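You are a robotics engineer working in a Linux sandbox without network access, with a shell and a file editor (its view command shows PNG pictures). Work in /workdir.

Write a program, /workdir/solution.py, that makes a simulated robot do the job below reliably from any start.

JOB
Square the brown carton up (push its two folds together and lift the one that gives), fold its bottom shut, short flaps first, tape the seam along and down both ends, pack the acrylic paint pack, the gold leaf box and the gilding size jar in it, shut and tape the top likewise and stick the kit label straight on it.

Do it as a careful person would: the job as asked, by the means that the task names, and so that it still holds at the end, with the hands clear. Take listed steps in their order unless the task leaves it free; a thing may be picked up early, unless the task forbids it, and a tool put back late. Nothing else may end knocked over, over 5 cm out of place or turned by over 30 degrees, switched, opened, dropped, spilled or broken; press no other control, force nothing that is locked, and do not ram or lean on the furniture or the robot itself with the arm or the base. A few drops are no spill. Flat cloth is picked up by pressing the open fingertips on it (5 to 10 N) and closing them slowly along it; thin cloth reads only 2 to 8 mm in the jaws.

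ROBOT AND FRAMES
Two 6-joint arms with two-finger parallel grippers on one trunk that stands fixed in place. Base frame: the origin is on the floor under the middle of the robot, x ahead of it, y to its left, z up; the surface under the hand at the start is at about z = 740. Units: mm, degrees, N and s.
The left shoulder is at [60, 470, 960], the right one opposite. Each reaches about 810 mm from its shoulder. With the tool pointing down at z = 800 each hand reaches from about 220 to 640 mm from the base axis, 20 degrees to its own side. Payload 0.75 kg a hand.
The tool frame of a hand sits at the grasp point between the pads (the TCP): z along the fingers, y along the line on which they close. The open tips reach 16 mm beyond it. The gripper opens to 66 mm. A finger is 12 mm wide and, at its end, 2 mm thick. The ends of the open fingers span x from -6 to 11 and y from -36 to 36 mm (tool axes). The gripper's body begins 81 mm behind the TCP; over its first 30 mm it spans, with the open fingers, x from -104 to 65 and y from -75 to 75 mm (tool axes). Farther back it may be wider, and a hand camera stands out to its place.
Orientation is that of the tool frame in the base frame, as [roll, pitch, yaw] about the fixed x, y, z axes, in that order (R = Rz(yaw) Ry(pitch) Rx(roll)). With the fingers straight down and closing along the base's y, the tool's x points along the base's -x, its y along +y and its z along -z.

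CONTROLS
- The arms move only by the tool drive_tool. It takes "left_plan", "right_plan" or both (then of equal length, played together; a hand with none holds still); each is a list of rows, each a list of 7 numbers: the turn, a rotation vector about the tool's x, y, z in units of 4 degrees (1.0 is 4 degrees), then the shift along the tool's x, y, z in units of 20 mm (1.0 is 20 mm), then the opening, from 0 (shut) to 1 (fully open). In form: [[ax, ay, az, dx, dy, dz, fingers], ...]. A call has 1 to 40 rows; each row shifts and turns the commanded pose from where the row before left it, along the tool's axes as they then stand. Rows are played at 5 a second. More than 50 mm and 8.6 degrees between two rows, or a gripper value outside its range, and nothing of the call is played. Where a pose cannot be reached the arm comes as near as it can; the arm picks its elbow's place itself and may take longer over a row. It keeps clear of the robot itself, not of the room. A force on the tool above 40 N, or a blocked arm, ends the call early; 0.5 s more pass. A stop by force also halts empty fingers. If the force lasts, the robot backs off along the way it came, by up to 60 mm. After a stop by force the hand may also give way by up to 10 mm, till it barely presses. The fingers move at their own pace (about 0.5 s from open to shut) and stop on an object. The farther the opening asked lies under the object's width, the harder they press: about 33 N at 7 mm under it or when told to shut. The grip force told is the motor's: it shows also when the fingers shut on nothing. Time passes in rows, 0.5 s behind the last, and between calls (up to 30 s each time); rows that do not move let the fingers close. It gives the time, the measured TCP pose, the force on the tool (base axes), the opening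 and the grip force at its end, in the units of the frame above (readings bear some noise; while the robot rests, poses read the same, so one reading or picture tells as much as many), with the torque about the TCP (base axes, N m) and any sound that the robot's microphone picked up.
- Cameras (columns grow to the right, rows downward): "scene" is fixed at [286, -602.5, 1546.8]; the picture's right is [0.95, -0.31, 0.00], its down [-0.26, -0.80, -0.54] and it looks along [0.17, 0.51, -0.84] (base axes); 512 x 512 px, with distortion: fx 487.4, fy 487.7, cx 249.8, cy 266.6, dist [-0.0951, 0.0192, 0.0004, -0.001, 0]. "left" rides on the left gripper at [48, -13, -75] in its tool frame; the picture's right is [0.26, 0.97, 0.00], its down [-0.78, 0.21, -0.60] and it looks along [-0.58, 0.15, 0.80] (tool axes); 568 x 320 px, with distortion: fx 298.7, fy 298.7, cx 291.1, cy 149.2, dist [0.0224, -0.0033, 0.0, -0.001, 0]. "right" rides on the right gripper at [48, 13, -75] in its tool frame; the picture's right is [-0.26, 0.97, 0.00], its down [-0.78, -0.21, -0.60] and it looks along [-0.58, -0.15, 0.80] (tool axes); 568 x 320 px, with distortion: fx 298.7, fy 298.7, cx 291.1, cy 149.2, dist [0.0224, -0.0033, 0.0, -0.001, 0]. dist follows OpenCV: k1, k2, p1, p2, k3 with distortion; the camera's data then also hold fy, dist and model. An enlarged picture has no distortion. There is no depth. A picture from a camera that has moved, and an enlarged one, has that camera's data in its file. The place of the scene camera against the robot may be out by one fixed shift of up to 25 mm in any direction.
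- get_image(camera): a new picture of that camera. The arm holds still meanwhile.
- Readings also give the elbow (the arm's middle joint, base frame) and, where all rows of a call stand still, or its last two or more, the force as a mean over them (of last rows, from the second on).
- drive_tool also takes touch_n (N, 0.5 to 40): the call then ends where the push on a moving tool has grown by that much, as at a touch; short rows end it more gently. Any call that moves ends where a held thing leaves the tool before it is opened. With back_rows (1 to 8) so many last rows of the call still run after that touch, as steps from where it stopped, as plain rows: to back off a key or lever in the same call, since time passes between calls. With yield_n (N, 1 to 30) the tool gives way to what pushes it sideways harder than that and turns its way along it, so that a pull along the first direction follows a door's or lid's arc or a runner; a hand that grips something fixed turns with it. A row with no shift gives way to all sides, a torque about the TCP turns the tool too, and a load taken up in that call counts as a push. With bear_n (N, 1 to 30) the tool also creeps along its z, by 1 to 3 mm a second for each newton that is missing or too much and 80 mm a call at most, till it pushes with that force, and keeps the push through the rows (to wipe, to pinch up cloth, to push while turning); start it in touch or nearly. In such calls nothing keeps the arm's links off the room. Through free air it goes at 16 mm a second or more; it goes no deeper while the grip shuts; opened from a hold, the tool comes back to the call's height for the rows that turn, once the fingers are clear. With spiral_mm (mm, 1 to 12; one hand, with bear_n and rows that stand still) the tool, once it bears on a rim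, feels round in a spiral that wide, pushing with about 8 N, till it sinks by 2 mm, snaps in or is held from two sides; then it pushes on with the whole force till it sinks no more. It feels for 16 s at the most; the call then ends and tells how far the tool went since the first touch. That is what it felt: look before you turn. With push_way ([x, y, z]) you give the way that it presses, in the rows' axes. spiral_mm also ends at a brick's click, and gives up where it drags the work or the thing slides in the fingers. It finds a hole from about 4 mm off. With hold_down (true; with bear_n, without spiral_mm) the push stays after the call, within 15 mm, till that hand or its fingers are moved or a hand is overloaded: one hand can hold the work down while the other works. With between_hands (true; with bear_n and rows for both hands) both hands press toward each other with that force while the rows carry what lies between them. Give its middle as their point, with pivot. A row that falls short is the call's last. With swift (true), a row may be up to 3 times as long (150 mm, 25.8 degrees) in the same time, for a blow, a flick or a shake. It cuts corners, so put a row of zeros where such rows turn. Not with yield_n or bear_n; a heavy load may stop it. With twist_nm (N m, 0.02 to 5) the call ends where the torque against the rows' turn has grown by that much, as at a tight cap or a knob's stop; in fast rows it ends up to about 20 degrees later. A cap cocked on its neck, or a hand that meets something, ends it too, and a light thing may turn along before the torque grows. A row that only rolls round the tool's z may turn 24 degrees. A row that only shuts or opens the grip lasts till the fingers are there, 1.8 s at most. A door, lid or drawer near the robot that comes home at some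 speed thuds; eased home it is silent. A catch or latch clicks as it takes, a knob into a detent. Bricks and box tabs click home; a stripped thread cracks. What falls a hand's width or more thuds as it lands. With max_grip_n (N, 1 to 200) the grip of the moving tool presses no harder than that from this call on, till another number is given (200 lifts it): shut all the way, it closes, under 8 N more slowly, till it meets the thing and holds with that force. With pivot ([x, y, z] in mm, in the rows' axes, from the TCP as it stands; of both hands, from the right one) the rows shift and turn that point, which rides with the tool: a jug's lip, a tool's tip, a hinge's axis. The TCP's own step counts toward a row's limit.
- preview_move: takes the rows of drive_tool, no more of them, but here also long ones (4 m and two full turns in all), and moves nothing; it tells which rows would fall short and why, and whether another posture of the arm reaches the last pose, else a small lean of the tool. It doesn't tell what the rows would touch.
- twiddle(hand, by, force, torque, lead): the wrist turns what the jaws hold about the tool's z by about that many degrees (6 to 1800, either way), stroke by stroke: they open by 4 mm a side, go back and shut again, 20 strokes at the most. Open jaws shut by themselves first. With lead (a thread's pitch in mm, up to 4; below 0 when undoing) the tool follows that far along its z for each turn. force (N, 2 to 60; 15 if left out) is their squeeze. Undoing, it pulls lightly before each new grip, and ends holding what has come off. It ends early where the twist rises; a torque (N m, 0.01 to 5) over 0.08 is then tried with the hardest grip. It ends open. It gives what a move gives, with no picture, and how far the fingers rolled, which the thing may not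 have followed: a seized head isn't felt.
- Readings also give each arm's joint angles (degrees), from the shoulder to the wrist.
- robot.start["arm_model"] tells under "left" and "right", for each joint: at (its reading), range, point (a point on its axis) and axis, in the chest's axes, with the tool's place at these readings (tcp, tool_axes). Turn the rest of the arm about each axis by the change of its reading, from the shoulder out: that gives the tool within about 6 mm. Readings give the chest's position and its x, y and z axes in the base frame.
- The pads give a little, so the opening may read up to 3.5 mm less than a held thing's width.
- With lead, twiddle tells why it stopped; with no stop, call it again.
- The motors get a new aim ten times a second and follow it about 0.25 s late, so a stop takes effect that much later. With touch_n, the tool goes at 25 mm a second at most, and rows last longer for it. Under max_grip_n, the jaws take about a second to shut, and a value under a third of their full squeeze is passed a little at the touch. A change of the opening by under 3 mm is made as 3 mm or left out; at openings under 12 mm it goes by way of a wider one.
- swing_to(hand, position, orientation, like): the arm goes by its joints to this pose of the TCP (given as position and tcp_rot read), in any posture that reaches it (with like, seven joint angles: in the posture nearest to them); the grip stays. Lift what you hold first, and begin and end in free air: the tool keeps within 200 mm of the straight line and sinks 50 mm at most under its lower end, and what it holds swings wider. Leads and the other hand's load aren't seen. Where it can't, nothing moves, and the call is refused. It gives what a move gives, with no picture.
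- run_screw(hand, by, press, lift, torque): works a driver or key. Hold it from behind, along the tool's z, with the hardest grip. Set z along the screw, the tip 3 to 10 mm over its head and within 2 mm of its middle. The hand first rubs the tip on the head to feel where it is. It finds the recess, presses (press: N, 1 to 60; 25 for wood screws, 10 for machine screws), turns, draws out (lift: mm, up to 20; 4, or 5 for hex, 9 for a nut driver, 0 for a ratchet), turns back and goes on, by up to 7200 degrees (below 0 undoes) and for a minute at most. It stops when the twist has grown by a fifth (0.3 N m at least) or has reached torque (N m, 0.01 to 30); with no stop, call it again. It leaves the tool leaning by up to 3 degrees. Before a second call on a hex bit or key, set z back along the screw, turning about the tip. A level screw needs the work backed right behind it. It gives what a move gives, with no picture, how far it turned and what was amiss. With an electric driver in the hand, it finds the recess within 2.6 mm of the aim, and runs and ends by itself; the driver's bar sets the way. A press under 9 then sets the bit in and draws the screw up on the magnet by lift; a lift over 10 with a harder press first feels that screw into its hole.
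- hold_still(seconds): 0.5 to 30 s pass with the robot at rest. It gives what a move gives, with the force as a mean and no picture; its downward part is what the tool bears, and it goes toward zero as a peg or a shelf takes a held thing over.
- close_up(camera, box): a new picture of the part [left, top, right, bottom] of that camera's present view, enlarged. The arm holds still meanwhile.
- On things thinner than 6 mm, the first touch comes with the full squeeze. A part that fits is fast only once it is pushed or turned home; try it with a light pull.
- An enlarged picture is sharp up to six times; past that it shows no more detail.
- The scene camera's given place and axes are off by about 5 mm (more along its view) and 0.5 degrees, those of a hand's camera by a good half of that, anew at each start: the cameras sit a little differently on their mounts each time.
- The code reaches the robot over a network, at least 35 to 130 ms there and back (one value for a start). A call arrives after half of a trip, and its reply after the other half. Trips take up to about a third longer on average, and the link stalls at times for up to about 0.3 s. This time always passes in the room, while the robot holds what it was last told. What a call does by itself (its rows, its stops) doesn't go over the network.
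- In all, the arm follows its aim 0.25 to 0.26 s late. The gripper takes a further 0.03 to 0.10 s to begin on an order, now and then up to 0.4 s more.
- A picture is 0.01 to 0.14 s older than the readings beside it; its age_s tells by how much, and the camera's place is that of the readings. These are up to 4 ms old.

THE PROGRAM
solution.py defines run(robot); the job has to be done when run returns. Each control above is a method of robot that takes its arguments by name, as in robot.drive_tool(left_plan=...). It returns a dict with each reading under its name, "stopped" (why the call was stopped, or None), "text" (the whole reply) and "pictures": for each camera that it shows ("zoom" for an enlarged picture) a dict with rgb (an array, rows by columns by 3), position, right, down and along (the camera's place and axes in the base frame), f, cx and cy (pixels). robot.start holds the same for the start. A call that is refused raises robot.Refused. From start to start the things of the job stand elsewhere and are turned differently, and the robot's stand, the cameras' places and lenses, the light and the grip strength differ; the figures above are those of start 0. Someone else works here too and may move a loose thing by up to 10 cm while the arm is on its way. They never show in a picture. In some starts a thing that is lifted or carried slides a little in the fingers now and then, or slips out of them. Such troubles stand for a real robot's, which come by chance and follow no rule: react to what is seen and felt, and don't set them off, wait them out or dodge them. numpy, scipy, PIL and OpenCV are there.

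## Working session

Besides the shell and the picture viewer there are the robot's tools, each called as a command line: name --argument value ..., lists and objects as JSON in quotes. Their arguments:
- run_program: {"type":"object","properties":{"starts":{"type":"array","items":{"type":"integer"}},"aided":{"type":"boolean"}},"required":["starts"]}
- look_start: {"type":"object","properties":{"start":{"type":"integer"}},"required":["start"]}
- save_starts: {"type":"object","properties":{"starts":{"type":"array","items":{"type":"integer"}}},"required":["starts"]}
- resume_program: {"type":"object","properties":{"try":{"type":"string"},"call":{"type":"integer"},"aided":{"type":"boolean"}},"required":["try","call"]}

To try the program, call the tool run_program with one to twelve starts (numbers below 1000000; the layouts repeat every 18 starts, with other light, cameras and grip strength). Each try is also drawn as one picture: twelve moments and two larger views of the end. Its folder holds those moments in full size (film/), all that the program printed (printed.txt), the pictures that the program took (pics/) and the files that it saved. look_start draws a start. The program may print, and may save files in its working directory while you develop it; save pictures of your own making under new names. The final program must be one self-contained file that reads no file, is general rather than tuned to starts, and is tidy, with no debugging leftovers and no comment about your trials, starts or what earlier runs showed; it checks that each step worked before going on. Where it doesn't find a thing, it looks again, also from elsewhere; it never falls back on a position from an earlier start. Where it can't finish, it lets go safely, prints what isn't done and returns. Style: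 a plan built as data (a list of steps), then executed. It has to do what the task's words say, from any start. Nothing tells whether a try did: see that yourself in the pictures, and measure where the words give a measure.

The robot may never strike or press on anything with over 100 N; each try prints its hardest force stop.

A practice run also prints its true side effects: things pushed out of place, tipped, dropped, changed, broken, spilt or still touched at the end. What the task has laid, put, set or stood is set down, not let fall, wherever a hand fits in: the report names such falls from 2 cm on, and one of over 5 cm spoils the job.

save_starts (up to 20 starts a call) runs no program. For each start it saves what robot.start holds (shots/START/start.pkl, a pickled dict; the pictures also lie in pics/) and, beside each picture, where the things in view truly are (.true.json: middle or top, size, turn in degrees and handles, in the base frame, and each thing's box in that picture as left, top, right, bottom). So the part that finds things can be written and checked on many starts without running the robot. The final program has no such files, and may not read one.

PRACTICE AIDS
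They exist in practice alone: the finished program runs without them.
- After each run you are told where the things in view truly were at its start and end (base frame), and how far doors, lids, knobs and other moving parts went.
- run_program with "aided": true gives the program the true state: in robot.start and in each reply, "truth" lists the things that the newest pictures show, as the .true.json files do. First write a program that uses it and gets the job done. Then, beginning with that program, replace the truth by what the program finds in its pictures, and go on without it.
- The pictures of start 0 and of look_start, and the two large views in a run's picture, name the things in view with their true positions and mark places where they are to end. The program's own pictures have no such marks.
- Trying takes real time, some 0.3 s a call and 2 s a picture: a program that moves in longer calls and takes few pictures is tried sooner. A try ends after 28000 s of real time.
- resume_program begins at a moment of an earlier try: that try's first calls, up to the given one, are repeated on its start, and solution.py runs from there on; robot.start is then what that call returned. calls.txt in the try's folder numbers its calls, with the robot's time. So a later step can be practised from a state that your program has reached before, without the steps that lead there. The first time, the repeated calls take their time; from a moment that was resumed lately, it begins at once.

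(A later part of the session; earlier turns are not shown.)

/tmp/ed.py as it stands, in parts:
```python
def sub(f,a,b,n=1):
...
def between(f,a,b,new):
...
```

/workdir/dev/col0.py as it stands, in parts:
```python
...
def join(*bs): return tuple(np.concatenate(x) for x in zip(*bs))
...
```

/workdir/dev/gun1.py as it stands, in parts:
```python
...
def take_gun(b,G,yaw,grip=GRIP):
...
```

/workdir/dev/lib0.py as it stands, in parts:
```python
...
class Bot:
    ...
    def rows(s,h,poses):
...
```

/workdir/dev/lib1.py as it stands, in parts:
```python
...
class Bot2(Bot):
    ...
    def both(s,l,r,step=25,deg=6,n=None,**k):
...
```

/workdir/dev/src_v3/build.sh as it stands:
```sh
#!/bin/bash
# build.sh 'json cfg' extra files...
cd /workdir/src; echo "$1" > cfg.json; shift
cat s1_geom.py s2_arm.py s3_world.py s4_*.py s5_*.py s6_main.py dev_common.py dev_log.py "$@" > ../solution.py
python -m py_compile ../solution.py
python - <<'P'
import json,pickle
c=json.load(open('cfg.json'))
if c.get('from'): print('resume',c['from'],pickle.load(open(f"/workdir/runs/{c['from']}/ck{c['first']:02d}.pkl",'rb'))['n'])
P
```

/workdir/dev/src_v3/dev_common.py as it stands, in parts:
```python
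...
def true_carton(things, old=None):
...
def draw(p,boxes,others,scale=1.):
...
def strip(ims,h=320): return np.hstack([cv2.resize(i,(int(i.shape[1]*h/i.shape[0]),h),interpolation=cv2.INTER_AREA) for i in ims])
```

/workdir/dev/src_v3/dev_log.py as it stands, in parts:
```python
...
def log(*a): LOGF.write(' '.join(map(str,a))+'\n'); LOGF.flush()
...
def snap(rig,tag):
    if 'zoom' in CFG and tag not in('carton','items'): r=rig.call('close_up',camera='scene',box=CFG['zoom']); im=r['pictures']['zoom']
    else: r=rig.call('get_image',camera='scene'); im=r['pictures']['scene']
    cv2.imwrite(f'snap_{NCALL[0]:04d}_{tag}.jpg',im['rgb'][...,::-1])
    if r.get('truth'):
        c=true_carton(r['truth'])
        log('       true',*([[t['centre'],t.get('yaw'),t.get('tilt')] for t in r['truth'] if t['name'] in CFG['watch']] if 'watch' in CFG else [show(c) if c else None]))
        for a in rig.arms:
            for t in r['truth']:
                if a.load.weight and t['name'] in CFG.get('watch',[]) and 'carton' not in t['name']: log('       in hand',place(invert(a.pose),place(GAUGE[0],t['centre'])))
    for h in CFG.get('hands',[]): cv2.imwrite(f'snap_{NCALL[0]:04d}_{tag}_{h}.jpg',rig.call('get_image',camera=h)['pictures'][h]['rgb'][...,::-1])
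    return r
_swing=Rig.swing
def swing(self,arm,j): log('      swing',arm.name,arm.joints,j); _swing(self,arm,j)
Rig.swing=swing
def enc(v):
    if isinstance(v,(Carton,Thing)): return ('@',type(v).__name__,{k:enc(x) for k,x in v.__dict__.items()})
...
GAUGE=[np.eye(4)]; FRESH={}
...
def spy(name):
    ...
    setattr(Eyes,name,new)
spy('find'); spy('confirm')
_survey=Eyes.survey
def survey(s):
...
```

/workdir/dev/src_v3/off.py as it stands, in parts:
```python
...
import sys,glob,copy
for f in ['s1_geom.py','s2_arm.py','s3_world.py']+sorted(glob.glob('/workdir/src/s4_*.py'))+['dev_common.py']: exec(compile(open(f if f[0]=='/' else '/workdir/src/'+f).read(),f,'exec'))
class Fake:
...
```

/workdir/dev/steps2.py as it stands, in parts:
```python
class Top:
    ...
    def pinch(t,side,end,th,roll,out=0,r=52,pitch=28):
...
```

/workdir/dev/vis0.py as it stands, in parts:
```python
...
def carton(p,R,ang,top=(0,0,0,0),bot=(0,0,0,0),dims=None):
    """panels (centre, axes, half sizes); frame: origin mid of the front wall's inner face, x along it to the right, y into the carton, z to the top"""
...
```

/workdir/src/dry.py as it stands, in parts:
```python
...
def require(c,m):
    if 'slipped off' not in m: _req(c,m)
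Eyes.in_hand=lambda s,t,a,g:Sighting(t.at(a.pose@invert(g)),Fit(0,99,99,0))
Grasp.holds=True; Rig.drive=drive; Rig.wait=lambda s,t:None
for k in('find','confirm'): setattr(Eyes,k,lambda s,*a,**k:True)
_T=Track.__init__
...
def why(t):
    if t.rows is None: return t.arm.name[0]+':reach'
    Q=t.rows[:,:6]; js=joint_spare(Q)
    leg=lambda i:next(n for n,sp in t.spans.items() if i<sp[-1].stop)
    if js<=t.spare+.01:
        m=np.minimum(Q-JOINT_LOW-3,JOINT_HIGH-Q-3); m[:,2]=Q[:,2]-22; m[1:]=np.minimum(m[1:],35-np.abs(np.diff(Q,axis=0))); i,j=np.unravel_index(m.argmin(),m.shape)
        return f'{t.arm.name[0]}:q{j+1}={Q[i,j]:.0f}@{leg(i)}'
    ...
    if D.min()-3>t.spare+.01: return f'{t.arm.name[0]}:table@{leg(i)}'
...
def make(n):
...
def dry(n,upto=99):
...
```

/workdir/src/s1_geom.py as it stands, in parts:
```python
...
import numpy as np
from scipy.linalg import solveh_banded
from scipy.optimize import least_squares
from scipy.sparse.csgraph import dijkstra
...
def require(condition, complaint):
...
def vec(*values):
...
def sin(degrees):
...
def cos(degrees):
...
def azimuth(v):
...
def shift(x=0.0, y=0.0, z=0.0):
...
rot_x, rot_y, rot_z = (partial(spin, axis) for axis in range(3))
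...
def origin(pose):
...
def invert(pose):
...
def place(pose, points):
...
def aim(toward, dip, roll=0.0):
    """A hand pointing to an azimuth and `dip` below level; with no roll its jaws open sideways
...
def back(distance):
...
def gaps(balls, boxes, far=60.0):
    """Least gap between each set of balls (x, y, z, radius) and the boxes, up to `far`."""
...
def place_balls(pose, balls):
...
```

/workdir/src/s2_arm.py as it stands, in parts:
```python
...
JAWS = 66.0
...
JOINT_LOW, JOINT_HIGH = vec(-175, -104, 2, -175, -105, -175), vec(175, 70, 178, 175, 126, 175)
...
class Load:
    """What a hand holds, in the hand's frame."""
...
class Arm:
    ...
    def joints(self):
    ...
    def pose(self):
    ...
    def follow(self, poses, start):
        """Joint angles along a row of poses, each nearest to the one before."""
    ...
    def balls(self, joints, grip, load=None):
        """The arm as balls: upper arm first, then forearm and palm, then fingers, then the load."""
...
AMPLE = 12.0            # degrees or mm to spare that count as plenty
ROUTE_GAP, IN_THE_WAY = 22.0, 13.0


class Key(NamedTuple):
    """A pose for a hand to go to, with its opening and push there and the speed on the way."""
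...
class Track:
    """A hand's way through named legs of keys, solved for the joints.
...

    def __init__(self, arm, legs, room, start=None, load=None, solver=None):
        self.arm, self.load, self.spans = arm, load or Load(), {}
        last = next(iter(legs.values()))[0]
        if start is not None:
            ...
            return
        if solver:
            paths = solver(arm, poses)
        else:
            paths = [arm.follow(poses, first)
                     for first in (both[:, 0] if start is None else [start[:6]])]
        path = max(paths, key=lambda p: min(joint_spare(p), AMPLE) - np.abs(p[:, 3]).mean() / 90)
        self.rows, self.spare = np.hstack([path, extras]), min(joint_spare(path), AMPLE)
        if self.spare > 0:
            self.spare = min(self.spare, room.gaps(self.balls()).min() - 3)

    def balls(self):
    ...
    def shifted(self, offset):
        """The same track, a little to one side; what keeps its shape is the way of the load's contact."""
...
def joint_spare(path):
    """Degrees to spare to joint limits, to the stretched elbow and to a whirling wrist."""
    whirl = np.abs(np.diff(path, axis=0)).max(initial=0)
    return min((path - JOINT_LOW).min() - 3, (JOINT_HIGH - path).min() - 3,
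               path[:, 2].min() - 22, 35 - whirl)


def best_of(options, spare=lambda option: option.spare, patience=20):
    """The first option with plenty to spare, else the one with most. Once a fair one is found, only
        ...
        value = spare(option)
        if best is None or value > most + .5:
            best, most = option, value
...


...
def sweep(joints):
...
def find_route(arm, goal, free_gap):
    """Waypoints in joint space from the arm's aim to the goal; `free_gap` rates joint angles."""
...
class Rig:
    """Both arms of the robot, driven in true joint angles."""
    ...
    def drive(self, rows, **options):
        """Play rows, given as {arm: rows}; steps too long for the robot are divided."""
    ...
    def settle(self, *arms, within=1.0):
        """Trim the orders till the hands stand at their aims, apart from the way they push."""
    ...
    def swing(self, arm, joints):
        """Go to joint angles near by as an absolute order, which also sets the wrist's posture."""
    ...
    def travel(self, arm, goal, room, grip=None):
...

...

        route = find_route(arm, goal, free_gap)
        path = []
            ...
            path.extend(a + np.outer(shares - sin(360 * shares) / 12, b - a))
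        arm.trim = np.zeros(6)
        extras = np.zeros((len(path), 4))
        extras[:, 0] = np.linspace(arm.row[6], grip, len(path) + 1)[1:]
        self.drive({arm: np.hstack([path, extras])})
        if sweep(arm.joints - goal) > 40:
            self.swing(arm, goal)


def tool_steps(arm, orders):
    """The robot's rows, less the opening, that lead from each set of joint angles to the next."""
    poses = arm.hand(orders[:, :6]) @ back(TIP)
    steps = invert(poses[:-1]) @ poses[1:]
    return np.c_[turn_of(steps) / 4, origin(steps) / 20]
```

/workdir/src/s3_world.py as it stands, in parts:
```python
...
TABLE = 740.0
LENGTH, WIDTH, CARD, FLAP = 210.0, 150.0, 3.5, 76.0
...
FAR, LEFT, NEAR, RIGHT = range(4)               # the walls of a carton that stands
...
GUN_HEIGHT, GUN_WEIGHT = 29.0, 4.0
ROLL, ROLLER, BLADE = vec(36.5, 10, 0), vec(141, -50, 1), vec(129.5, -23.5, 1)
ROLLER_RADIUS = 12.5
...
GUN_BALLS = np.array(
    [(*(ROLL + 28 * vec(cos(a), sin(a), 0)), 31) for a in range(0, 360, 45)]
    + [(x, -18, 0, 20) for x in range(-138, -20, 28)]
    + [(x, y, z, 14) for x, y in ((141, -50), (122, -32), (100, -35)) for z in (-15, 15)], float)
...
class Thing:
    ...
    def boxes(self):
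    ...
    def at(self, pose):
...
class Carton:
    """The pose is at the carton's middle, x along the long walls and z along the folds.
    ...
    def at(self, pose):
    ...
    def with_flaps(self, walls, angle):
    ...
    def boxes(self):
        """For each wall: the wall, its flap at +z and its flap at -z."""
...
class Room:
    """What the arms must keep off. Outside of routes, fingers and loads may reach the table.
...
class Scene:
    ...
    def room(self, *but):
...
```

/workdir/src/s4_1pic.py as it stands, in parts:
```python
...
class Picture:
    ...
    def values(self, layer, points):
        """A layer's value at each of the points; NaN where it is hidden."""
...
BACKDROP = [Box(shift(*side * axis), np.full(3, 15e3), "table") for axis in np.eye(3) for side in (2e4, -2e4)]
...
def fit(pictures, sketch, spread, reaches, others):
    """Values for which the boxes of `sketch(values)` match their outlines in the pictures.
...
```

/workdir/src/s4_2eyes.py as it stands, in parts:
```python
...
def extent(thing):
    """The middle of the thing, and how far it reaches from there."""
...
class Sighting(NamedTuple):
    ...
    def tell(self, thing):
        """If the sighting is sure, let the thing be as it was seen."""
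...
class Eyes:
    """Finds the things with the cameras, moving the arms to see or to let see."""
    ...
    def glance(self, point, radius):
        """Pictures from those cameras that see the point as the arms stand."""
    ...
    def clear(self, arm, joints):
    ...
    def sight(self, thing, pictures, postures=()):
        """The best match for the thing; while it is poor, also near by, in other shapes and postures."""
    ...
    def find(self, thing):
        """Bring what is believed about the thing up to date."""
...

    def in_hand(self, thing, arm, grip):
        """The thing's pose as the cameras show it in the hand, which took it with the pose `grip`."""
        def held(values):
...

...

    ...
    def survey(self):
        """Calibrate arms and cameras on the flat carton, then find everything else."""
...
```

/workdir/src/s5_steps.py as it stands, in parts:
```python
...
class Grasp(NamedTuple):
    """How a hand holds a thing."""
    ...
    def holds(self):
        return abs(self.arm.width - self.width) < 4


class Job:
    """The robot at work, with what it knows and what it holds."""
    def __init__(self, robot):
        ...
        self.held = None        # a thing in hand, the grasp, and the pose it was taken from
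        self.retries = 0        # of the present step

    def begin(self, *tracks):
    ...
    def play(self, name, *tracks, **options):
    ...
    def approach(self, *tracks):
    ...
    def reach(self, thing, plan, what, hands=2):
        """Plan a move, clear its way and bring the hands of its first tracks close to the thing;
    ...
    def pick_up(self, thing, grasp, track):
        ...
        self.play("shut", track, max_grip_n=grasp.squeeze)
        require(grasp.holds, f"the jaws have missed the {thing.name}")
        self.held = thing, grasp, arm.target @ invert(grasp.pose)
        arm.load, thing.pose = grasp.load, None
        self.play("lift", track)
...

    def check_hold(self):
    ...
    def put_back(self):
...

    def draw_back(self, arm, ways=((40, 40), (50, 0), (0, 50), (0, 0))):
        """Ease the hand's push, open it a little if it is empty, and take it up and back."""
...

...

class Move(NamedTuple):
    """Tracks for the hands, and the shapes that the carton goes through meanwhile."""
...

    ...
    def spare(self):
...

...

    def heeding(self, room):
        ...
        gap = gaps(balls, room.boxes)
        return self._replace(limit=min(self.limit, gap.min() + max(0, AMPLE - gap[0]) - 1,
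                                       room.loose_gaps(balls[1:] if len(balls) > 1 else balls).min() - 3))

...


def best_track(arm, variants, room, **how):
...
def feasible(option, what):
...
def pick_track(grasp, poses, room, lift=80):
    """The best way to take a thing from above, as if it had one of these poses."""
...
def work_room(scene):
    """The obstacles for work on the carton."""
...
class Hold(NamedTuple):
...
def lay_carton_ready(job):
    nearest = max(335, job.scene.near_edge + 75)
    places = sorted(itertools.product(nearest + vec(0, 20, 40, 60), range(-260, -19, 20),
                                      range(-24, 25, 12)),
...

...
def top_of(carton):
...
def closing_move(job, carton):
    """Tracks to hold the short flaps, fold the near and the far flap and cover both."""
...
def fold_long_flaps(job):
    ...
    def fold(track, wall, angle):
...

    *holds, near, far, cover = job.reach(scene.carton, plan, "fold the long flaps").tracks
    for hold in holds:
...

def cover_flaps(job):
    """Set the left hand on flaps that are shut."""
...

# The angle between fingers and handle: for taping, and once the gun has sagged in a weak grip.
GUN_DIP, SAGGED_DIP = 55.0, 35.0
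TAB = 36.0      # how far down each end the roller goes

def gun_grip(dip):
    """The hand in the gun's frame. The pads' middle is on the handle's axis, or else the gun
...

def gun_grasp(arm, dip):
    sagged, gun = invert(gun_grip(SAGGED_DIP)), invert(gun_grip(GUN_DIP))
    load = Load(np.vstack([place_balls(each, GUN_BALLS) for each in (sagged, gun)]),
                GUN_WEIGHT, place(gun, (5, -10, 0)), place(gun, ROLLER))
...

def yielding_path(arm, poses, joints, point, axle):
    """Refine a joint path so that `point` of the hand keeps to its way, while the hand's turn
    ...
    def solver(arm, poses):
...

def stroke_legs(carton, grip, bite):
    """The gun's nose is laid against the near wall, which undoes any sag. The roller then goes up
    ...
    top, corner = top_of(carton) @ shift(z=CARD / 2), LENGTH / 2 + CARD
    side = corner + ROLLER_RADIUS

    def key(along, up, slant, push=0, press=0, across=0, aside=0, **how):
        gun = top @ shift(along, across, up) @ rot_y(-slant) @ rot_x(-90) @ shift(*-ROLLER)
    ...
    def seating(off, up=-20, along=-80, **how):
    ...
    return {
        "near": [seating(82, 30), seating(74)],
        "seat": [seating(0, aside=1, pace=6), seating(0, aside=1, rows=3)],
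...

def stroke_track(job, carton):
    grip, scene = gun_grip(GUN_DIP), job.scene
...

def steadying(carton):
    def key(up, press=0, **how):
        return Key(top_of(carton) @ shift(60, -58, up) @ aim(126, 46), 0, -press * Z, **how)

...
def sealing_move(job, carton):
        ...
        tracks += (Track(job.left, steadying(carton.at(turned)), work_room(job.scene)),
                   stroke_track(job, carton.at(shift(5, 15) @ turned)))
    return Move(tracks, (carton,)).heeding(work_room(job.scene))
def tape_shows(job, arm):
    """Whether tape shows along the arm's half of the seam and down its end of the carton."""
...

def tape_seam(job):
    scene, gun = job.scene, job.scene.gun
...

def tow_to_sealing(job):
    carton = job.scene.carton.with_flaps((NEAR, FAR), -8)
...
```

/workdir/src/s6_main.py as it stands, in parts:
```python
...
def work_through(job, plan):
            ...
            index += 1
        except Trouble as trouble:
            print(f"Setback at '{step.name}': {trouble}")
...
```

View /workdir/v/a.jpg

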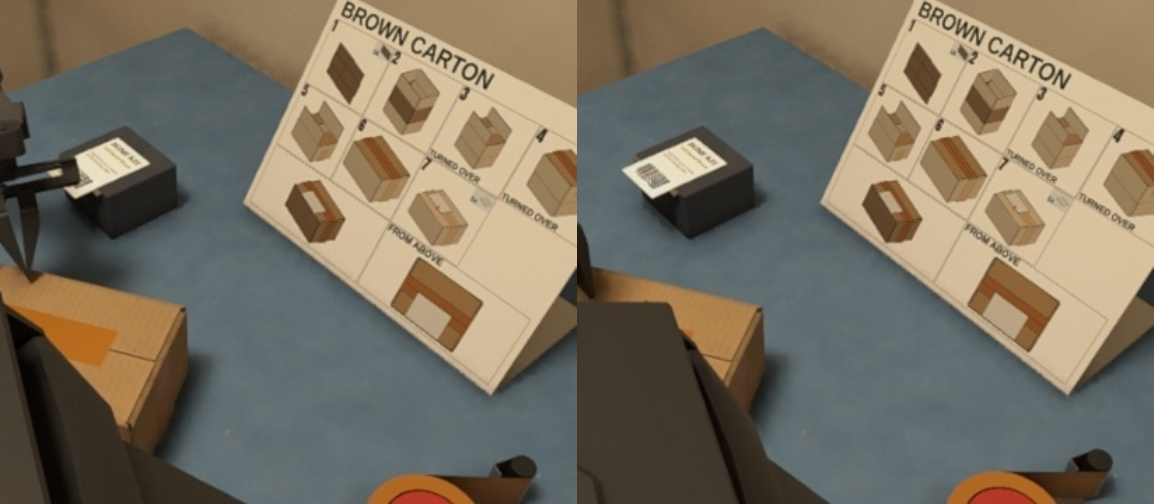

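```bash
cd /workdir/src; export OMP_NUM_THREADS=1 OPENBLAS_NUM_THREADS=1; cat > /tmp/t1.py <<'E'
import sys; sys.argv=['x']; exec(open('/workdir/src/dry.py').read())
job=make(6); job.eyes.survey(); arm=job.right
for h,fl in ((128,0),(52,90)):
  for pl in ((370,-145,126),(355,-158,123),(385,-130,120)):
    c=Carton(shift(*pl[:2],TABLE+h)@rot_z(pl[2]),90,np.array([[90.]*4,[fl]*4])); job.scene.carton=c
    out=[]
    for dip in (30,35,40,45,55,65,75,85):
        grip=gun_grip(dip); legs=stroke_legs(c,grip,7)
        t=Track(arm,legs,job.scene.room(c,job.scene.gun,*job.scene.items),load=Load(place_balls(invert(grip),GUN_BALLS)))
        if t.rows is None: out.append(f'{dip}:reach'); continue
        q=t.rows[:,:6]; i=np.abs(q[:,4]).argmin(); leg=next(n for n,sp in t.spans.items() if i<sp[-1].stop)
        out.append(f'{dip}: {q[i,4]:.0f}@{leg[:3]} s{t.spare:.0f}'+(f' {why(t)}' if t.spare<5 else ''))
    print(h,pl,' | '.join(out))
t=stroke_track(job,c)
for n,sp in t.spans.items():
    if n in('seat','round','start'):
        for s in sp: print(n,t.rows[s.stop-1,:6].round().astype(int).tolist(),end=' ')
print()
for n in range(18):
    job=make(n); job.eyes.survey(); gun=job.scene.gun; out=[]
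    for dip in (36,40,46,55,65,75):
        t=pick_track(gun_grasp(job.right,dip),[gun.pose],job.scene.room(gun),100)
        out.append(f'{dip}: reach' if t.rows is None else f'{dip}: {t.rows[:,4].min():.0f}..{t.rows[:,4].max():.0f} q4 {t.rows[-1,3]:.0f} s{t.spare:.0f}')
    print(n,' | '.join(out))
E
python /tmp/t1.py
```

```text
128 (370, -145, 126) 30:reach | 35:reach | 40: 44@sta s12 | 45: 38@sta s12 | 55: 26@sta s12 | 65: 12@sta s12 | 75: -4@sta s10 | 85: -21@sta s12
128 (355, -158, 123) 30:reach | 35:reach | 40: 43@sta s8 | 45: 37@sta s12 | 55: 24@sta s12 | 65: 13@sta s12 | 75: -3@sta s11 | 85: -20@sta s11
128 (385, -130, 120) 30:reach | 35:reach | 40:reach | 45:reach | 55: 20@sta s11 | 65: 7@sta s8 | 75: 1@sea s-142 r:q6=-314@finish | 85: -2@nea s-31 r:q6=-80@near
52 (370, -145, 126) 30:reach | 35: 37@sta s1 r:q2=66@finish | 40: 31@sta s8 | 45: 25@sta s12 | 55: 13@sta s12 | 65: -4@sta s6 | 75: -21@sta s8 | 85: -39@sta s-19 r:box[  60 -470  912]ball6@near
52 (355, -158, 123) 30:reach | 35: 36@sta s-1 r:q2=68@finish | 40: 29@sta s6 | 45: 23@sta s11 | 55: 12@sta s12 | 65: -3@sta s11 | 75: -20@sta s4 r:q4=-57@round | 85: -38@sta s-2 r:q6=51@near
52 (385, -130, 120) 30:reach | 35:reach | 40:reach | 45:reach | 55: 8@sta s7 | 65: -2@sta s1 r:q6=171@near | 75: -3@nea s-25 r:q4=-34@near | 85: -15@nea s-19 r:box[  60 -470  912]ball6@seat
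seat [27, -28, 145, 39, 10, -35] seat [25, -28, 145, 47, 11, -44] round [22, -32, 148, 50, 14, -47] round [5, -29, 145, 63, 25, -73] round [12, -10, 132, 74, 18, -80] round [17, -3, 126, 76, 14, -79] start [21, -4, 127, 75, 11, -76] start [25, -4, 127, 63, 7, -63] start [27, -8, 124, 20, 10, -21] start [27, -9, 122, 13, 12, -14] start [28, -10, 121, 8, 14, -8] start [29, -10, 120, 2, 15, -3] start [31, -10, 121, -3, 15, 3] start [32, -10, 121, -8, 14, 9] start [39, -9, 121, -29, 15, 34] start [53, -5, 117, -53, 26, 60] 
0 36: 46..49 q4 92 s-3 | 40: 42..44 q4 86 s7 | 46: -37..-36 q4 -104 s12 | 55: 28..34 q4 56 s12 | 65: 22..36 q4 33 s12 | 75: 25..42 q4 16 s12
1 36: 48..49 q4 80 s-3 | 40: 44..46 q4 74 s7 | 46: 39..43 q4 64 s12 | 55: 33..42 q4 48 s12 | 65: 32..45 q4 30 s12 | 75: 37..51 q4 15 s12
2 36: 37..49 q4 112 s-3 | 40: 32..43 q4 105 s7 | 46: 26..34 q4 90 s12 | 55: -24..-20 q4 -122 s12 | 65: 15..29 q4 28 s12 | 75: 21..39 q4 12 s12
3 36: 32..61 q4 -149 s-3 | 40: 25..53 q4 -144 s7 | 46: 15..41 q4 -128 s11 | 55: 9..23 q4 -57 s5 | 65: 6..21 q4 -16 s2 | 75: 12..34 q4 -5 s8
4 36: 33..47 q4 122 s-3 | 40: 28..41 q4 113 s7 | 46: 22..31 q4 95 s12 | 55: -20..-16 q4 -125 s12 | 65: 13..28 q4 24 s12 | 75: 22..40 q4 10 s12
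5 36: 27..40 q4 126 s-3 | 40: 22..34 q4 115 s7 | 46: -25..-17 q4 -90 s12 | 55: 13..19 q4 44 s12 | 65: 15..30 q4 18 s12 | 75: 28..43 q4 7 s12
6 36: 34..47 q4 117 s-3 | 40: 29..41 q4 109 s7 | 46: 24..32 q4 92 s12 | 55: -22..-18 q4 -124 s12 | 65: 14..29 q4 26 s12 | 75: 23..40 q4 11 s12
7 36: 26..44 q4 -148 s-3 | 40: 19..37 q4 -140 s7 | 46: 12..27 q4 -113 s12 | 55: -13..-8 q4 141 s12 | 65: 9..26 q4 -12 s12 | 75: 23..40 q4 -5 s7
8 36: 32..54 q4 137 s-3 | 40: 26..46 q4 130 s7 | 46: 18..35 q4 111 s12 | 55: 12..20 q4 58 s12 | 65: 8..24 q4 21 s12 | 75: 17..36 q4 8 s12
9 36: 26..46 q4 155 s-3 | 40: 19..39 q4 148 s7 | 46: 10..28 q4 124 s10 | 55: -13..-6 q4 -144 s7 | 65: 7..25 q4 10 s11 | 75: 22..39 q4 4 s4
10 36: 38..45 q4 101 s-3 | 40: -40..-35 q4 -87 s7 | 46: -32..-30 q4 -101 s12 | 55: 23..29 q4 53 s12 | 65: 20..34 q4 29 s12 | 75: 27..43 q4 13 s12
11 36: 40..48 q4 104 s-3 | 40: 35..43 q4 97 s7 | 46: -34..-30 q4 -96 s12 | 55: 23..28 q4 57 s12 | 65: 18..32 q4 30 s12 | 75: 23..41 q4 13 s12
12 36: 37..46 q4 105 s-3 | 40: 33..40 q4 98 s7 | 46: -32..-28 q4 -97 s12 | 55: 22..27 q4 55 s12 | 65: 18..32 q4 28 s12 | 75: 26..42 q4 12 s12
13 36: 38..56 q4 118 s-3 | 40: 32..49 q4 112 s7 | 46: 25..39 q4 97 s12 | 55: -24..-19 q4 -117 s12 | 65: 12..26 q4 29 s12 | 75: 16..36 q4 11 s12
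14 36: 29..40 q4 116 s-3 | 40: -34..-25 q4 -74 s7 | 46: -25..-21 q4 -96 s12 | 55: 16..23 q4 46 s12 | 65: 18..32 q4 21 s12 | 75: 29..45 q4 9 s12
15 36: 40..47 q4 101 s-3 | 40: 36..42 q4 94 s7 | 46: -34..-31 q4 -99 s12 | 55: 24..29 q4 55 s12 | 65: 19..33 q4 30 s12 | 75: 25..42 q4 13 s12
16 36: 29..49 q4 141 s-3 | 40: 23..41 q4 133 s7 | 46: 15..31 q4 111 s12 | 55: -16..-11 q4 -130 s12 | 65: 8..25 q4 17 s12 | 75: 20..38 q4 6 s12
17 36: 29..57 q4 176 s-6 | 40: 21..48 q4 175 s-6 | 46: 10..36 q4 171 s-5 | 55: -19..6 q4 12 s-49 | 65: -19..21 q4 2 s-46 | 75: 15..35 q4 1 s-6
```

```bash
cd /workdir/runs; grep -h "swing" 088_start*/log.txt | sed 's/  */ /g' | awk '{a=$0; gsub(/[\[\]]/," ",a); n=split(a,f," "); if (f[3]!=f[9]) print}' | cut -c1-130 | head -30; grep -h offs 088_start*/log.txt | sed 's/.*offs//; s/  */ /g'
```

```text
 swing right [ 52.1 -1.6 115.9 -20.4 17.7 146.7] [ 57.5 1. 100.3 2.8 36.2 161.2]
 swing right [ -5.2 13.7 127.4 54.9 11.9 -159.8] [ -14.3 21.3 122.3 -131.6 -51.6 -31.1]
 swing left [ 65.3 9.1 102.8 55.5 -1.9 -47. ] [ 85.8 28.1 98.4 85.2 -33.4 -77.2]
 swing right [ -5. 6.8 134.1 -104.8 -19.1 -97.8] [ -9.4 7.6 134. -113.4 -21.8 -96.3]
 swing right [-15.1 7.5 128.2 -84.5 -3. -85. ] [ -17.7 6.2 133.1 -119.1 -18.1 -83.4]
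 swing left [ 69.6 10.1 110.6 9.5 1.1 -9.6] [ 71.9 17.2 124.4 22.6 -37.3 -14.4]
 swing right [ -9.9 5.7 126.5 -103.1 -2.2 -45. ] [ -17.7 6.5 132.7 -119.3 -18.5 -83.6]
 swing right [ -1.7 10.5 121.7 -118.9 -2.9 -60. ] [ -17.5 9.2 131.5 -115.1 -17.6 -87.8]
 swing right [ 51.8 9.7 100.8 -123.3 -2.1 -25. ] [ 72. 14. 95.9 -61.3 39.6 -113.9]
 swing left [ 45.3 11.5 118.6 12.5 1.6 20.2] [ 55.7 23.5 133.8 -22.8 -69. 8.6]
 swing left [ 51.2 0.2 120.8 -46.7 -0.3 -48.4] [ 61.2 4. 114.8 -50.2 23.5 -81.9]
 [ 0.4 -0.2 0.1 -0.6 -0.6 0.2] [ 1. -0. 0.1 -2.9 -0. -2.9]
 [-1.1 0. 0. 2. 2.5 2.1] [ 0.1 -0.1 0.1 1.5 0.3 -1.3]
 [ 0.5 -0.1 0.2 -0.2 -2.9 0.5] [ 0.8 -0.1 -0.3 -3.6 -0.3 0.1]
 [ 0.1 0.1 0.4 -1.8 -0.3 -1.7] [ 0.9 -0. -0.1 -1.1 -1.4 0.1]
 [ 0.1 0.2 -0.1 -1.7 -0.7 -4.6] [ 1.2 0. -0.2 -1.1 -2.6 -0.2]
 [ 0.3 0.2 0.2 -2. 0.3 -2.4] [ 0.1 -0.2 0.2 1.2 -1. 1.8]
```

```bash
cd /workdir/src; export OMP_NUM_THREADS=1 OPENBLAS_NUM_THREADS=1; cat > /tmp/p.py <<'E'
exec(open('/tmp/ed.py').read())
# ---- tracks
sub('s2_arm.py','def __init__(self, arm, legs, room, start=None, load=None, solver=None):','def __init__(self, arm, legs, room, start=None, load=None):')
sub('s2_arm.py','''        if solver:
            paths = solver(arm, poses)
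        else:
            paths = [arm.follow(poses, first)
                     for first in (both[:, 0] if start is None else [start[:6]])]
        path = max(paths, key=lambda p: min(joint_spare(p), AMPLE) - np.abs(p[:, 3]).mean() / 90)
''','''        paths = [arm.follow(poses, first) for first in (both[:, 0] if start is None else [start[:6]])]
        path = max(paths, key=lambda p: min(joint_spare(p), AMPLE) - np.abs(p[:, 3]).mean() / 90)
''')
sub('s2_arm.py','min(self.spare, room.gaps(self.balls()).min() - 3)','min(self.spare, leeway(room.gaps(self.balls()).min()))')
sub('s2_arm.py','''    """Degrees to spare to joint limits, to the stretched elbow and to a whirling wrist."""
    whirl = np.abs(np.diff(path, axis=0)).max(initial=0)
    return min((path - JOINT_LOW).min() - 3, (JOINT_HIGH - path).min() - 3,
               path[:, 2].min() - 22, 35 - whirl)
''','''    """Degrees to spare to joint limits, to the stretched elbow and to a straight or whirling wrist."""
    whirl = np.abs(np.diff(path, axis=0)).max(initial=0)
    return min((path - JOINT_LOW).min() - 3, (JOINT_HIGH - path).min() - 3,
               path[:, 2].min() - 22, np.abs(path[:, 4]).min() - 5, 35 - whirl)


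def leeway(gap):
    """What a gap leaves to spare. The balls are roomy, so a slight overlap will do at a pinch."""
    return max(gap - 3, (gap + 4) / 8) if gap > -4 else gap + 4
''')
sub('s2_arm.py','value > most + .5:','value > most + min(.5, abs(most) / 10):')
between('s2_arm.py','''        route = find_route(arm, goal, free_gap)''','''def tool_steps''','''        arm.trim = np.zeros(6)
        for index, stretch in enumerate(split_route(find_route(arm, goal, free_gap))):
            if index:
                self.swing(arm, stretch[0])
            path = np.vstack([eased(a, b) for a, b in zip(stretch, stretch[1:])])
            grips = np.linspace(arm.row[6], grip, len(path) + 1)[1:]
            self.drive({arm: np.c_[path, grips, np.zeros((len(path), 3))]})
            if sweep(arm.joints - stretch[-1]) > 40:
                self.swing(arm, stretch[-1])


def split_route(route):
    """Rows get stuck where the wrist is straight, so leave gaps there for swings."""
    stretches = [[route[0]]]
    for a, b in zip(route, route[1:]):
        if a[4] * b[4] < 0:
            shares = np.clip((a[4] - np.sign(a[4]) * vec(BENT, -BENT)) / (a[4] - b[4]), 0, 1)
            stretches[-1].append(a + shares[0] * (b - a))
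            stretches.append([a + shares[1] * (b - a)])
        stretches[-1].append(b)
    return stretches


def eased(a, b):
    """Joint angles from one set to the other, starting and ending slowly."""
    count = 2 + int(max(sweep(b - a) / 32, np.abs(b - a)[3:].sum() / 8))
    shares = np.arange(1, count + 1) / count
    return a + np.outer(shares - sin(360 * shares) / 12, b - a)


''')
sub('s2_arm.py','ROUTE_GAP, IN_THE_WAY = 22.0, 13.0\n','ROUTE_GAP, IN_THE_WAY = 22.0, 13.0\nBENT = 11.0             # least bend of the wrist at which it follows rows well\n')
sub('s1_geom.py','from scipy.linalg import solveh_banded\n','')
# ---- moves
sub('s5_steps.py','''min(self.limit, gap.min() + max(0, AMPLE - gap[0]) - 1,''','''min(self.limit, leeway(gap.min() + max(0, AMPLE - gap[0]) + 2),''')
sub('s5_steps.py','range(-260, -19, 20),','range(-260, -19, 10),')
sub('s5_steps.py','''        return abs(self.arm.width - self.width) < 4
''','''        return self.arm.width > self.width - 4
''')
sub('s5_steps.py','''require(grasp.holds, f"the jaws have missed the {thing.name}")''','''require(abs(arm.width - grasp.width) < 4, f"the jaws have missed the {thing.name}")''')
sub('s5_steps.py','''        self.held = thing, grasp, arm.target @ invert(grasp.pose)
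''','''        self.held = thing, grasp, self.homes.pop(thing.name, arm.target @ invert(grasp.pose))
''')
sub('s5_steps.py','''        self.retries = 0        # of the present step
''','''        self.homes = {}         # where things that have slipped were taken from
        self.retries = 0        # of the present step
''')
between('s5_steps.py','    def draw_back(self','class Move(','''    def draw_back(self, arm):
        """Ease the hand's push, open it a little if it is empty, and take it up and back."""
        grip = arm.row[6] if arm.load.weight else min(1, (arm.width + 12) / JAWS)
        ways = ((50, 0), (40, 40), (0, 50), (0, 0))
        if not arm.load.weight and arm.row[6] == 0:
            ways = ((10, 60), (0, 40)) + ways
        legs = ({"away": [Key(arm.target, grip, rows=4), Key(shift(z=up) @ arm.target @ back(out), grip)]}
                for up, out in ways)
        self.play("away", feasible(best_track(arm, legs, Room([]), start=arm.row), "draw back"))

    def notice_loss(self):
        """If the thing in hand is gone, expect it on the table under the hand; returns it then."""
        if self.held and not self.held[1].holds:
            thing, grasp, home = self.held
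            thing.pose = shift(*(origin(grasp.arm.pose) - origin(home @ grasp.pose))[:2]) @ home
            self.held, self.homes[thing.name], grasp.arm.load = None, home, Load()
            return thing

    def let_go(self):
        """Put back what is in hand, free both hands, and look for what has slipped."""
        lost = None
        for arm in (self.right, self.left):
            for _ in range(3):
                lost = self.notice_loss() or lost
                with suppress(Trouble):
                    self.draw_back(arm)
                    if self.held and self.held[1].arm is arm:
                        self.put_back()
                    break
        if lost:
            self.eyes.find(lost)


''')
# ---- flaps
between('s5_steps.py','''    *holds, near, far, cover = job.reach(''','def cover_flaps','''    def anew(index):
        """Folding shifts the carton, so each further track is planned after a glance."""
        job.eyes.update(scene.carton)
        track = feasible(closing_move(job, scene.carton).tracks[index], "fold the long flaps")
        job.approach(track)
        return track

    *holds, near, _, _ = job.reach(scene.carton, plan, "fold the long flaps").tracks
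    for hold in holds:
        job.play("press", hold)
    fold(near, NEAR, 76)
    scene.carton = scene.carton.with_flaps((LEFT, RIGHT), 88)
    for hold in holds:
        job.play("leave", hold)
    far = anew(2)
    fold(far, FAR, 66)
    job.play("leave", near)
    scene.carton = scene.carton.with_flaps([NEAR], 45)
    cover = anew(3)
    job.play("catch", cover)
    job.play("leave", far)
    job.play("press", cover)
    scene.carton = scene.carton.with_flaps(range(4), 90)


''')
sub('s4_2eyes.py','''    def in_hand(self''','''    def update(self, thing):
        """Correct what is believed about the thing by what shows as the arms stand."""
        self.sight(thing, self.glance(*extent(thing))).tell(thing)

    def in_hand(self''')
# ---- taping
between('s5_steps.py','def yielding_path(','def stroke_legs(','')
sub('s5_steps.py','''# The angle between fingers and handle: for taping, and once the gun has sagged in a weak grip.
GUN_DIP, SAGGED_DIP = 55.0, 35.0
''','''# Angles between fingers and handle: for taping, and once the gun has sagged against the palm.
GUN_DIPS, SAGGED_DIP = (45.0, 50.0, 55.0), 33.0
''')
sub('s5_steps.py','''def gun_grasp(arm, dip):
    sagged, gun = invert(gun_grip(SAGGED_DIP)), invert(gun_grip(GUN_DIP))
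''','''def gun_grasp(arm, dip):
    sagged, gun = invert(gun_grip(SAGGED_DIP)), invert(gun_grip(dip))
''')
between('s5_steps.py','def stroke_track(','def steadying','''def stroke_move(job, carton):
    scene = job.scene

    def option(dip):
        grasp = gun_grasp(job.right, dip)
        load = replace(grasp.load, balls=place_balls(invert(grasp.pose), GUN_BALLS))
        return Move((Track(job.right, stroke_legs(carton, dip, 7 + 3 * (job.retries % 2)),
                           scene.room(scene.carton, scene.gun, *scene.items), load=load),), grasp=grasp), dip

    return best_of(map(option, GUN_DIPS), lambda pair: min(pair[0].spare * 2, AMPLE))


''')
sub('s5_steps.py','def stroke_legs(carton, grip, bite):','def stroke_legs(carton, dip, bite):')
sub('s5_steps.py','''    side = corner + ROLLER_RADIUS

''','''    side, grip, sag = corner + ROLLER_RADIUS, gun_grip(dip), 3.2 * (dip - SAGGED_DIP)

''')
sub('s5_steps.py','"near": [seating(82, 30), seating(74)],','"near": [seating(sag + 20, 30), seating(sag + 12)],')
sub('s5_steps.py','@ aim(126, 46), 0, -press','@ aim(122, 37), 0, -press')
sub('s5_steps.py','''                   stroke_track(job, carton.at(shift(5, 15) @ turned)))''','''                   *stroke_move(job, carton.at(shift(5, 15) @ turned))[0].tracks)''')
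between('s5_steps.py','def tape_seam(job):','def tow_to_sealing','''def take_gun(job, most):
    """Pick up the gun with at most that angle between fingers and handle."""
    gun = job.scene.gun

    def option(dip):
        grasp = gun_grasp(job.right, dip)
        handle = shift(*origin(grasp.pose))
        askew = (gun.pose @ handle @ rot_z(turn) @ invert(handle) for turn in (0, 6, -6, 12, -12))
        return Move((pick_track(grasp, askew, job.scene.room(gun), 100),), grasp=grasp)

    move = job.reach(gun, lambda: best_of(map(option, (most, 44, 41))), "take the tape gun", hands=1)
    job.pick_up(gun, move.grasp, move.tracks[0])


def tape_seam(job):
    scene, arm = job.scene, job.right
    if job.left.is_free:
        cover_flaps(job)
        job.eyes.update(scene.carton)
    move, dip = stroke_move(job, scene.carton)
    stroke, grip = feasible(move, "tape the seam").tracks[0], move.grasp.pose
    planned_for = scene.carton.pose

    def corrected(end):
        """The stroke, moved by as much as the gun has slid in the jaws and that end of the carton has shifted."""
        job.check_hold()
        job.eyes.update(scene.carton)
        roller = place(job.eyes.in_hand(scene.gun, arm, grip).thing.pose, ROLLER)
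        slide = roller - place(arm.pose @ invert(grip), ROLLER)
        require(np.linalg.norm(slide) < 40, "the tape gun sits askew in the jaws")
        spot = end * LENGTH / 2 * X
        return stroke.shifted(place(scene.carton.pose, spot) - place(planned_for, spot) - slide)

    take_gun(job, dip)
    job.approach(stroke)
    job.check_hold()
    job.play("seat", stroke)
    job.play("round", stroke)
    job.rig.settle(arm)
    job.play("start", corrected(-1))
    job.draw_back(job.left)
    steady = feasible(Track(job.left, steadying(scene.carton), work_room(scene)), "hold the carton")
    job.approach(steady)
    job.play("press", steady)
    finish = corrected(1)
    job.play("finish", finish)
    job.play("leave", finish)
    job.put_back()
    job.play("leave", steady)
    job.eyes.find(scene.carton)
    require(all(tape_shows(job, each) for each in job.rig.arms), "the tape does not cover the seam and both ends")
    scene.seams += 1


''')
sub('s6_main.py','''        except Trouble as trouble:''','''        except Trouble as trouble:''')
sub('dry.py',"for k in('find','confirm'):","for k in('find','confirm','update'):")
sub('dry.py',"Grasp.holds=True;","""def _sw(s,arm,j): arm.row=np.r_[j,arm.row[6],0,0,0]; arm.read=j.copy(); LOG.append('X'+arm.name[0]) if V else 0
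Rig.swing=_sw
Grasp.holds=True;""")
sub('dry.py',"if 'slipped off' not in m:","if 'slipped off' not in m and 'have missed the' not in m:")
sub('dry.py',"m[:,2]=Q[:,2]-22;","m[:,2]=Q[:,2]-22; m[:,4]=np.minimum(m[:,4],np.abs(Q[:,4])-5);")
E
python /tmp/p.py; grep -n "least_squares" s*.py; T=560 /tmp/dall.sh 6,1,17 2,9,5
```

```text
s1_geom.py:17:from scipy.optimize import least_squares
6 ok 25s sim 750s arms -15 (tape the bottom/finishr) [(390, -130, -90)] ['ARMS tape the bot/finishr -15', 'ARMS fold the lon/foldl 7', 'ARMS tape the top/finishr -15']
1 ok 73s sim 795s arms -15 (tape the top/finishr) [(415, -150, -90)] ['ARMS tape the bot/finishr -15', 'stand it to/turn t: 5 l:table@move lim 5', 'ASIDE@stand it ', 'ASIDE@stand it ', 'draw it ove/shut a: 2 lim 2', 'ARMS fold the lon/foldl 7', 'ARMS tape the top/finishr -15']
17 ok 234s sim 774s arms -15 (tape the top/finishr) [(375, -130, -90)] ['lay the fla/square: 1 l:box[-32   0 768]ball14@take lim 2', 'ASIDE@lay the f', 'lay the fla/square: 1 l:box[-32   0 768]ball14@take', 'push its fo/open t: 2 r:box[ 365 -505  769]ball20@down', 'ARMS tape the bot/finishr -15', 'pack the gi/pack t: 0 l:box[430   0 875]ball26@in', 'ARMS fold the lon/foldl 7', 'ARMS tape the top/finishr -15']
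2 ok 134s sim 818s arms -15 (tape the top/finishr) [(335, -110, -90)] ['lay the fla/square: 2 lim 2', 'ASIDE@lay the f', 'ARMS tape the bot/finishr -15', 'lay it on i/turn t: 5 l:table@move lim 5', 'ASIDE@lay it on', 'ASIDE@lay it on', 'ARMS fold the lon/foldl 7', 'ARMS tape the top/finishr -15']
9 FAIL stick the label on no room or reach to stick the label on ['lay the fla/square: 5 l:table@take lim 5', 'ASIDE@lay the f', 'ASIDE@lay the f', 'lay the fla/square: 5 l:q2=62@take', 'ARMS tape the bot/finishr -15', 'ARMS fold the lon/foldl 7', 'ARMS tape the top/finishr -15', 'stick the l/stick : -0 l:box[ 432 -115  792]ball7@near']
5 ok 68s sim 784s arms -15 (tape the bottom/finishr) [(370, -130, -90)] ['ARMS tape the bot/finishr -15', 'ASIDE@pack the ', 'pack the go/set th: 0 l:box[314 134 871]ball35@near', 'draw it ove/shut a: 5 r:q2=62@leave', 'ARMS fold the lon/foldl 7', 'ARMS tape the top/finishr -15']
```

```bash
cd /workdir/src; export OMP_NUM_THREADS=1 OPENBLAS_NUM_THREADS=1; cat > /tmp/p.py <<'E'
exec(open('/tmp/ed.py').read())
sub('s1_geom.py','from scipy.optimize import least_squares\n','')
sub('dev_log.py',"spy('find'); spy('confirm')\n","""spy('find'); spy('confirm'); spy('update')
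JOB=[]
_ji=Job.__init__
def ji(s,r): _ji(s,r); JOB.append(s)
Job.__init__=ji
def seam_frame(): return invert(top_of(JOB[0].scene.carton)@shift(z=CARD/2))
def true_roller(truth):
    for t in truth:
        if 'tape gun' in t['name']:
            f=lambda p: place(seam_frame(),place(GAUGE[0],p)); c,h=f(t['centre']),f(t['handles'][0])
            s2=azimuth((c-h)[[0,2]])+np.degrees(math.atan2(17.5,93)); r=c[[0,2]]+141*vec(cos(s2),sin(s2))-50*vec(sin(s2),-cos(s2))
            return f'true slant {s2:.0f} roller [{r[0]:.0f} {c[1]+1.5*(c[1]-h[1]):.0f} {r[1]:.0f}]'
_ih=Eyes.in_hand
def in_hand(s,thing,arm,grip):
    FRESH.clear(); n=NCALL[0]; g=s.glance; P=[]; s.glance=lambda *a:(P.extend(g(*a)),P)[1]
    r=_ih(s,thing,arm,grip); del s.glance; F=seam_frame()
    log(f'    {n:4d} in_hand [{r.fit.matched}/{r.fit.shown} p{len(P)}]',r.fit.values,'nominal',place(F@arm.pose@invert(grip),ROLLER).round(),'seen',place(F@r.thing.pose,ROLLER).round(),true_roller(FRESH.values()))
    cv2.imwrite(f'look_{n:04d}_inhand.jpg',strip([draw(p,r.thing.boxes(),BACKDROP) for p in P]))
    return r
Eyes.in_hand=in_hand
""")
sub('dev_log.py',"""        c=true_carton(r['truth'])
        log('       true',""","""        c=true_carton(r['truth'])
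        if rig.right.load.weight==GUN_WEIGHT: log('       gun',true_roller(r['truth']))
        log('       true',""")
sub('dev_log.py',"def swing(self,arm,j): log('      swing',arm.name,arm.joints,j); _swing(self,arm,j)","""def swing(self,arm,j):
    if np.abs(arm.joints[:3]-j[:3]).max()>.1 and abs(abs(j[4])-BENT)>.01: log('      swing',arm.name,arm.joints,j)
    _swing(self,arm,j)""")
E
python /tmp/p.py; ./build.sh '{"rec":0,"upto":8,"setbacks":4,"snap":["finish"],"mute":["near","leave","in","shut","away"]}'; cat /tmp/lg.sh
```

```text
#!/bin/bash
# compact log
grep -v "heard: rip\|confirm True\|^             true" /workdir/runs/$1/log.txt | sed 's/  */ /g; s/\. / /g; s/\.\]/]/g' | cut -c1-${2:-170}
```

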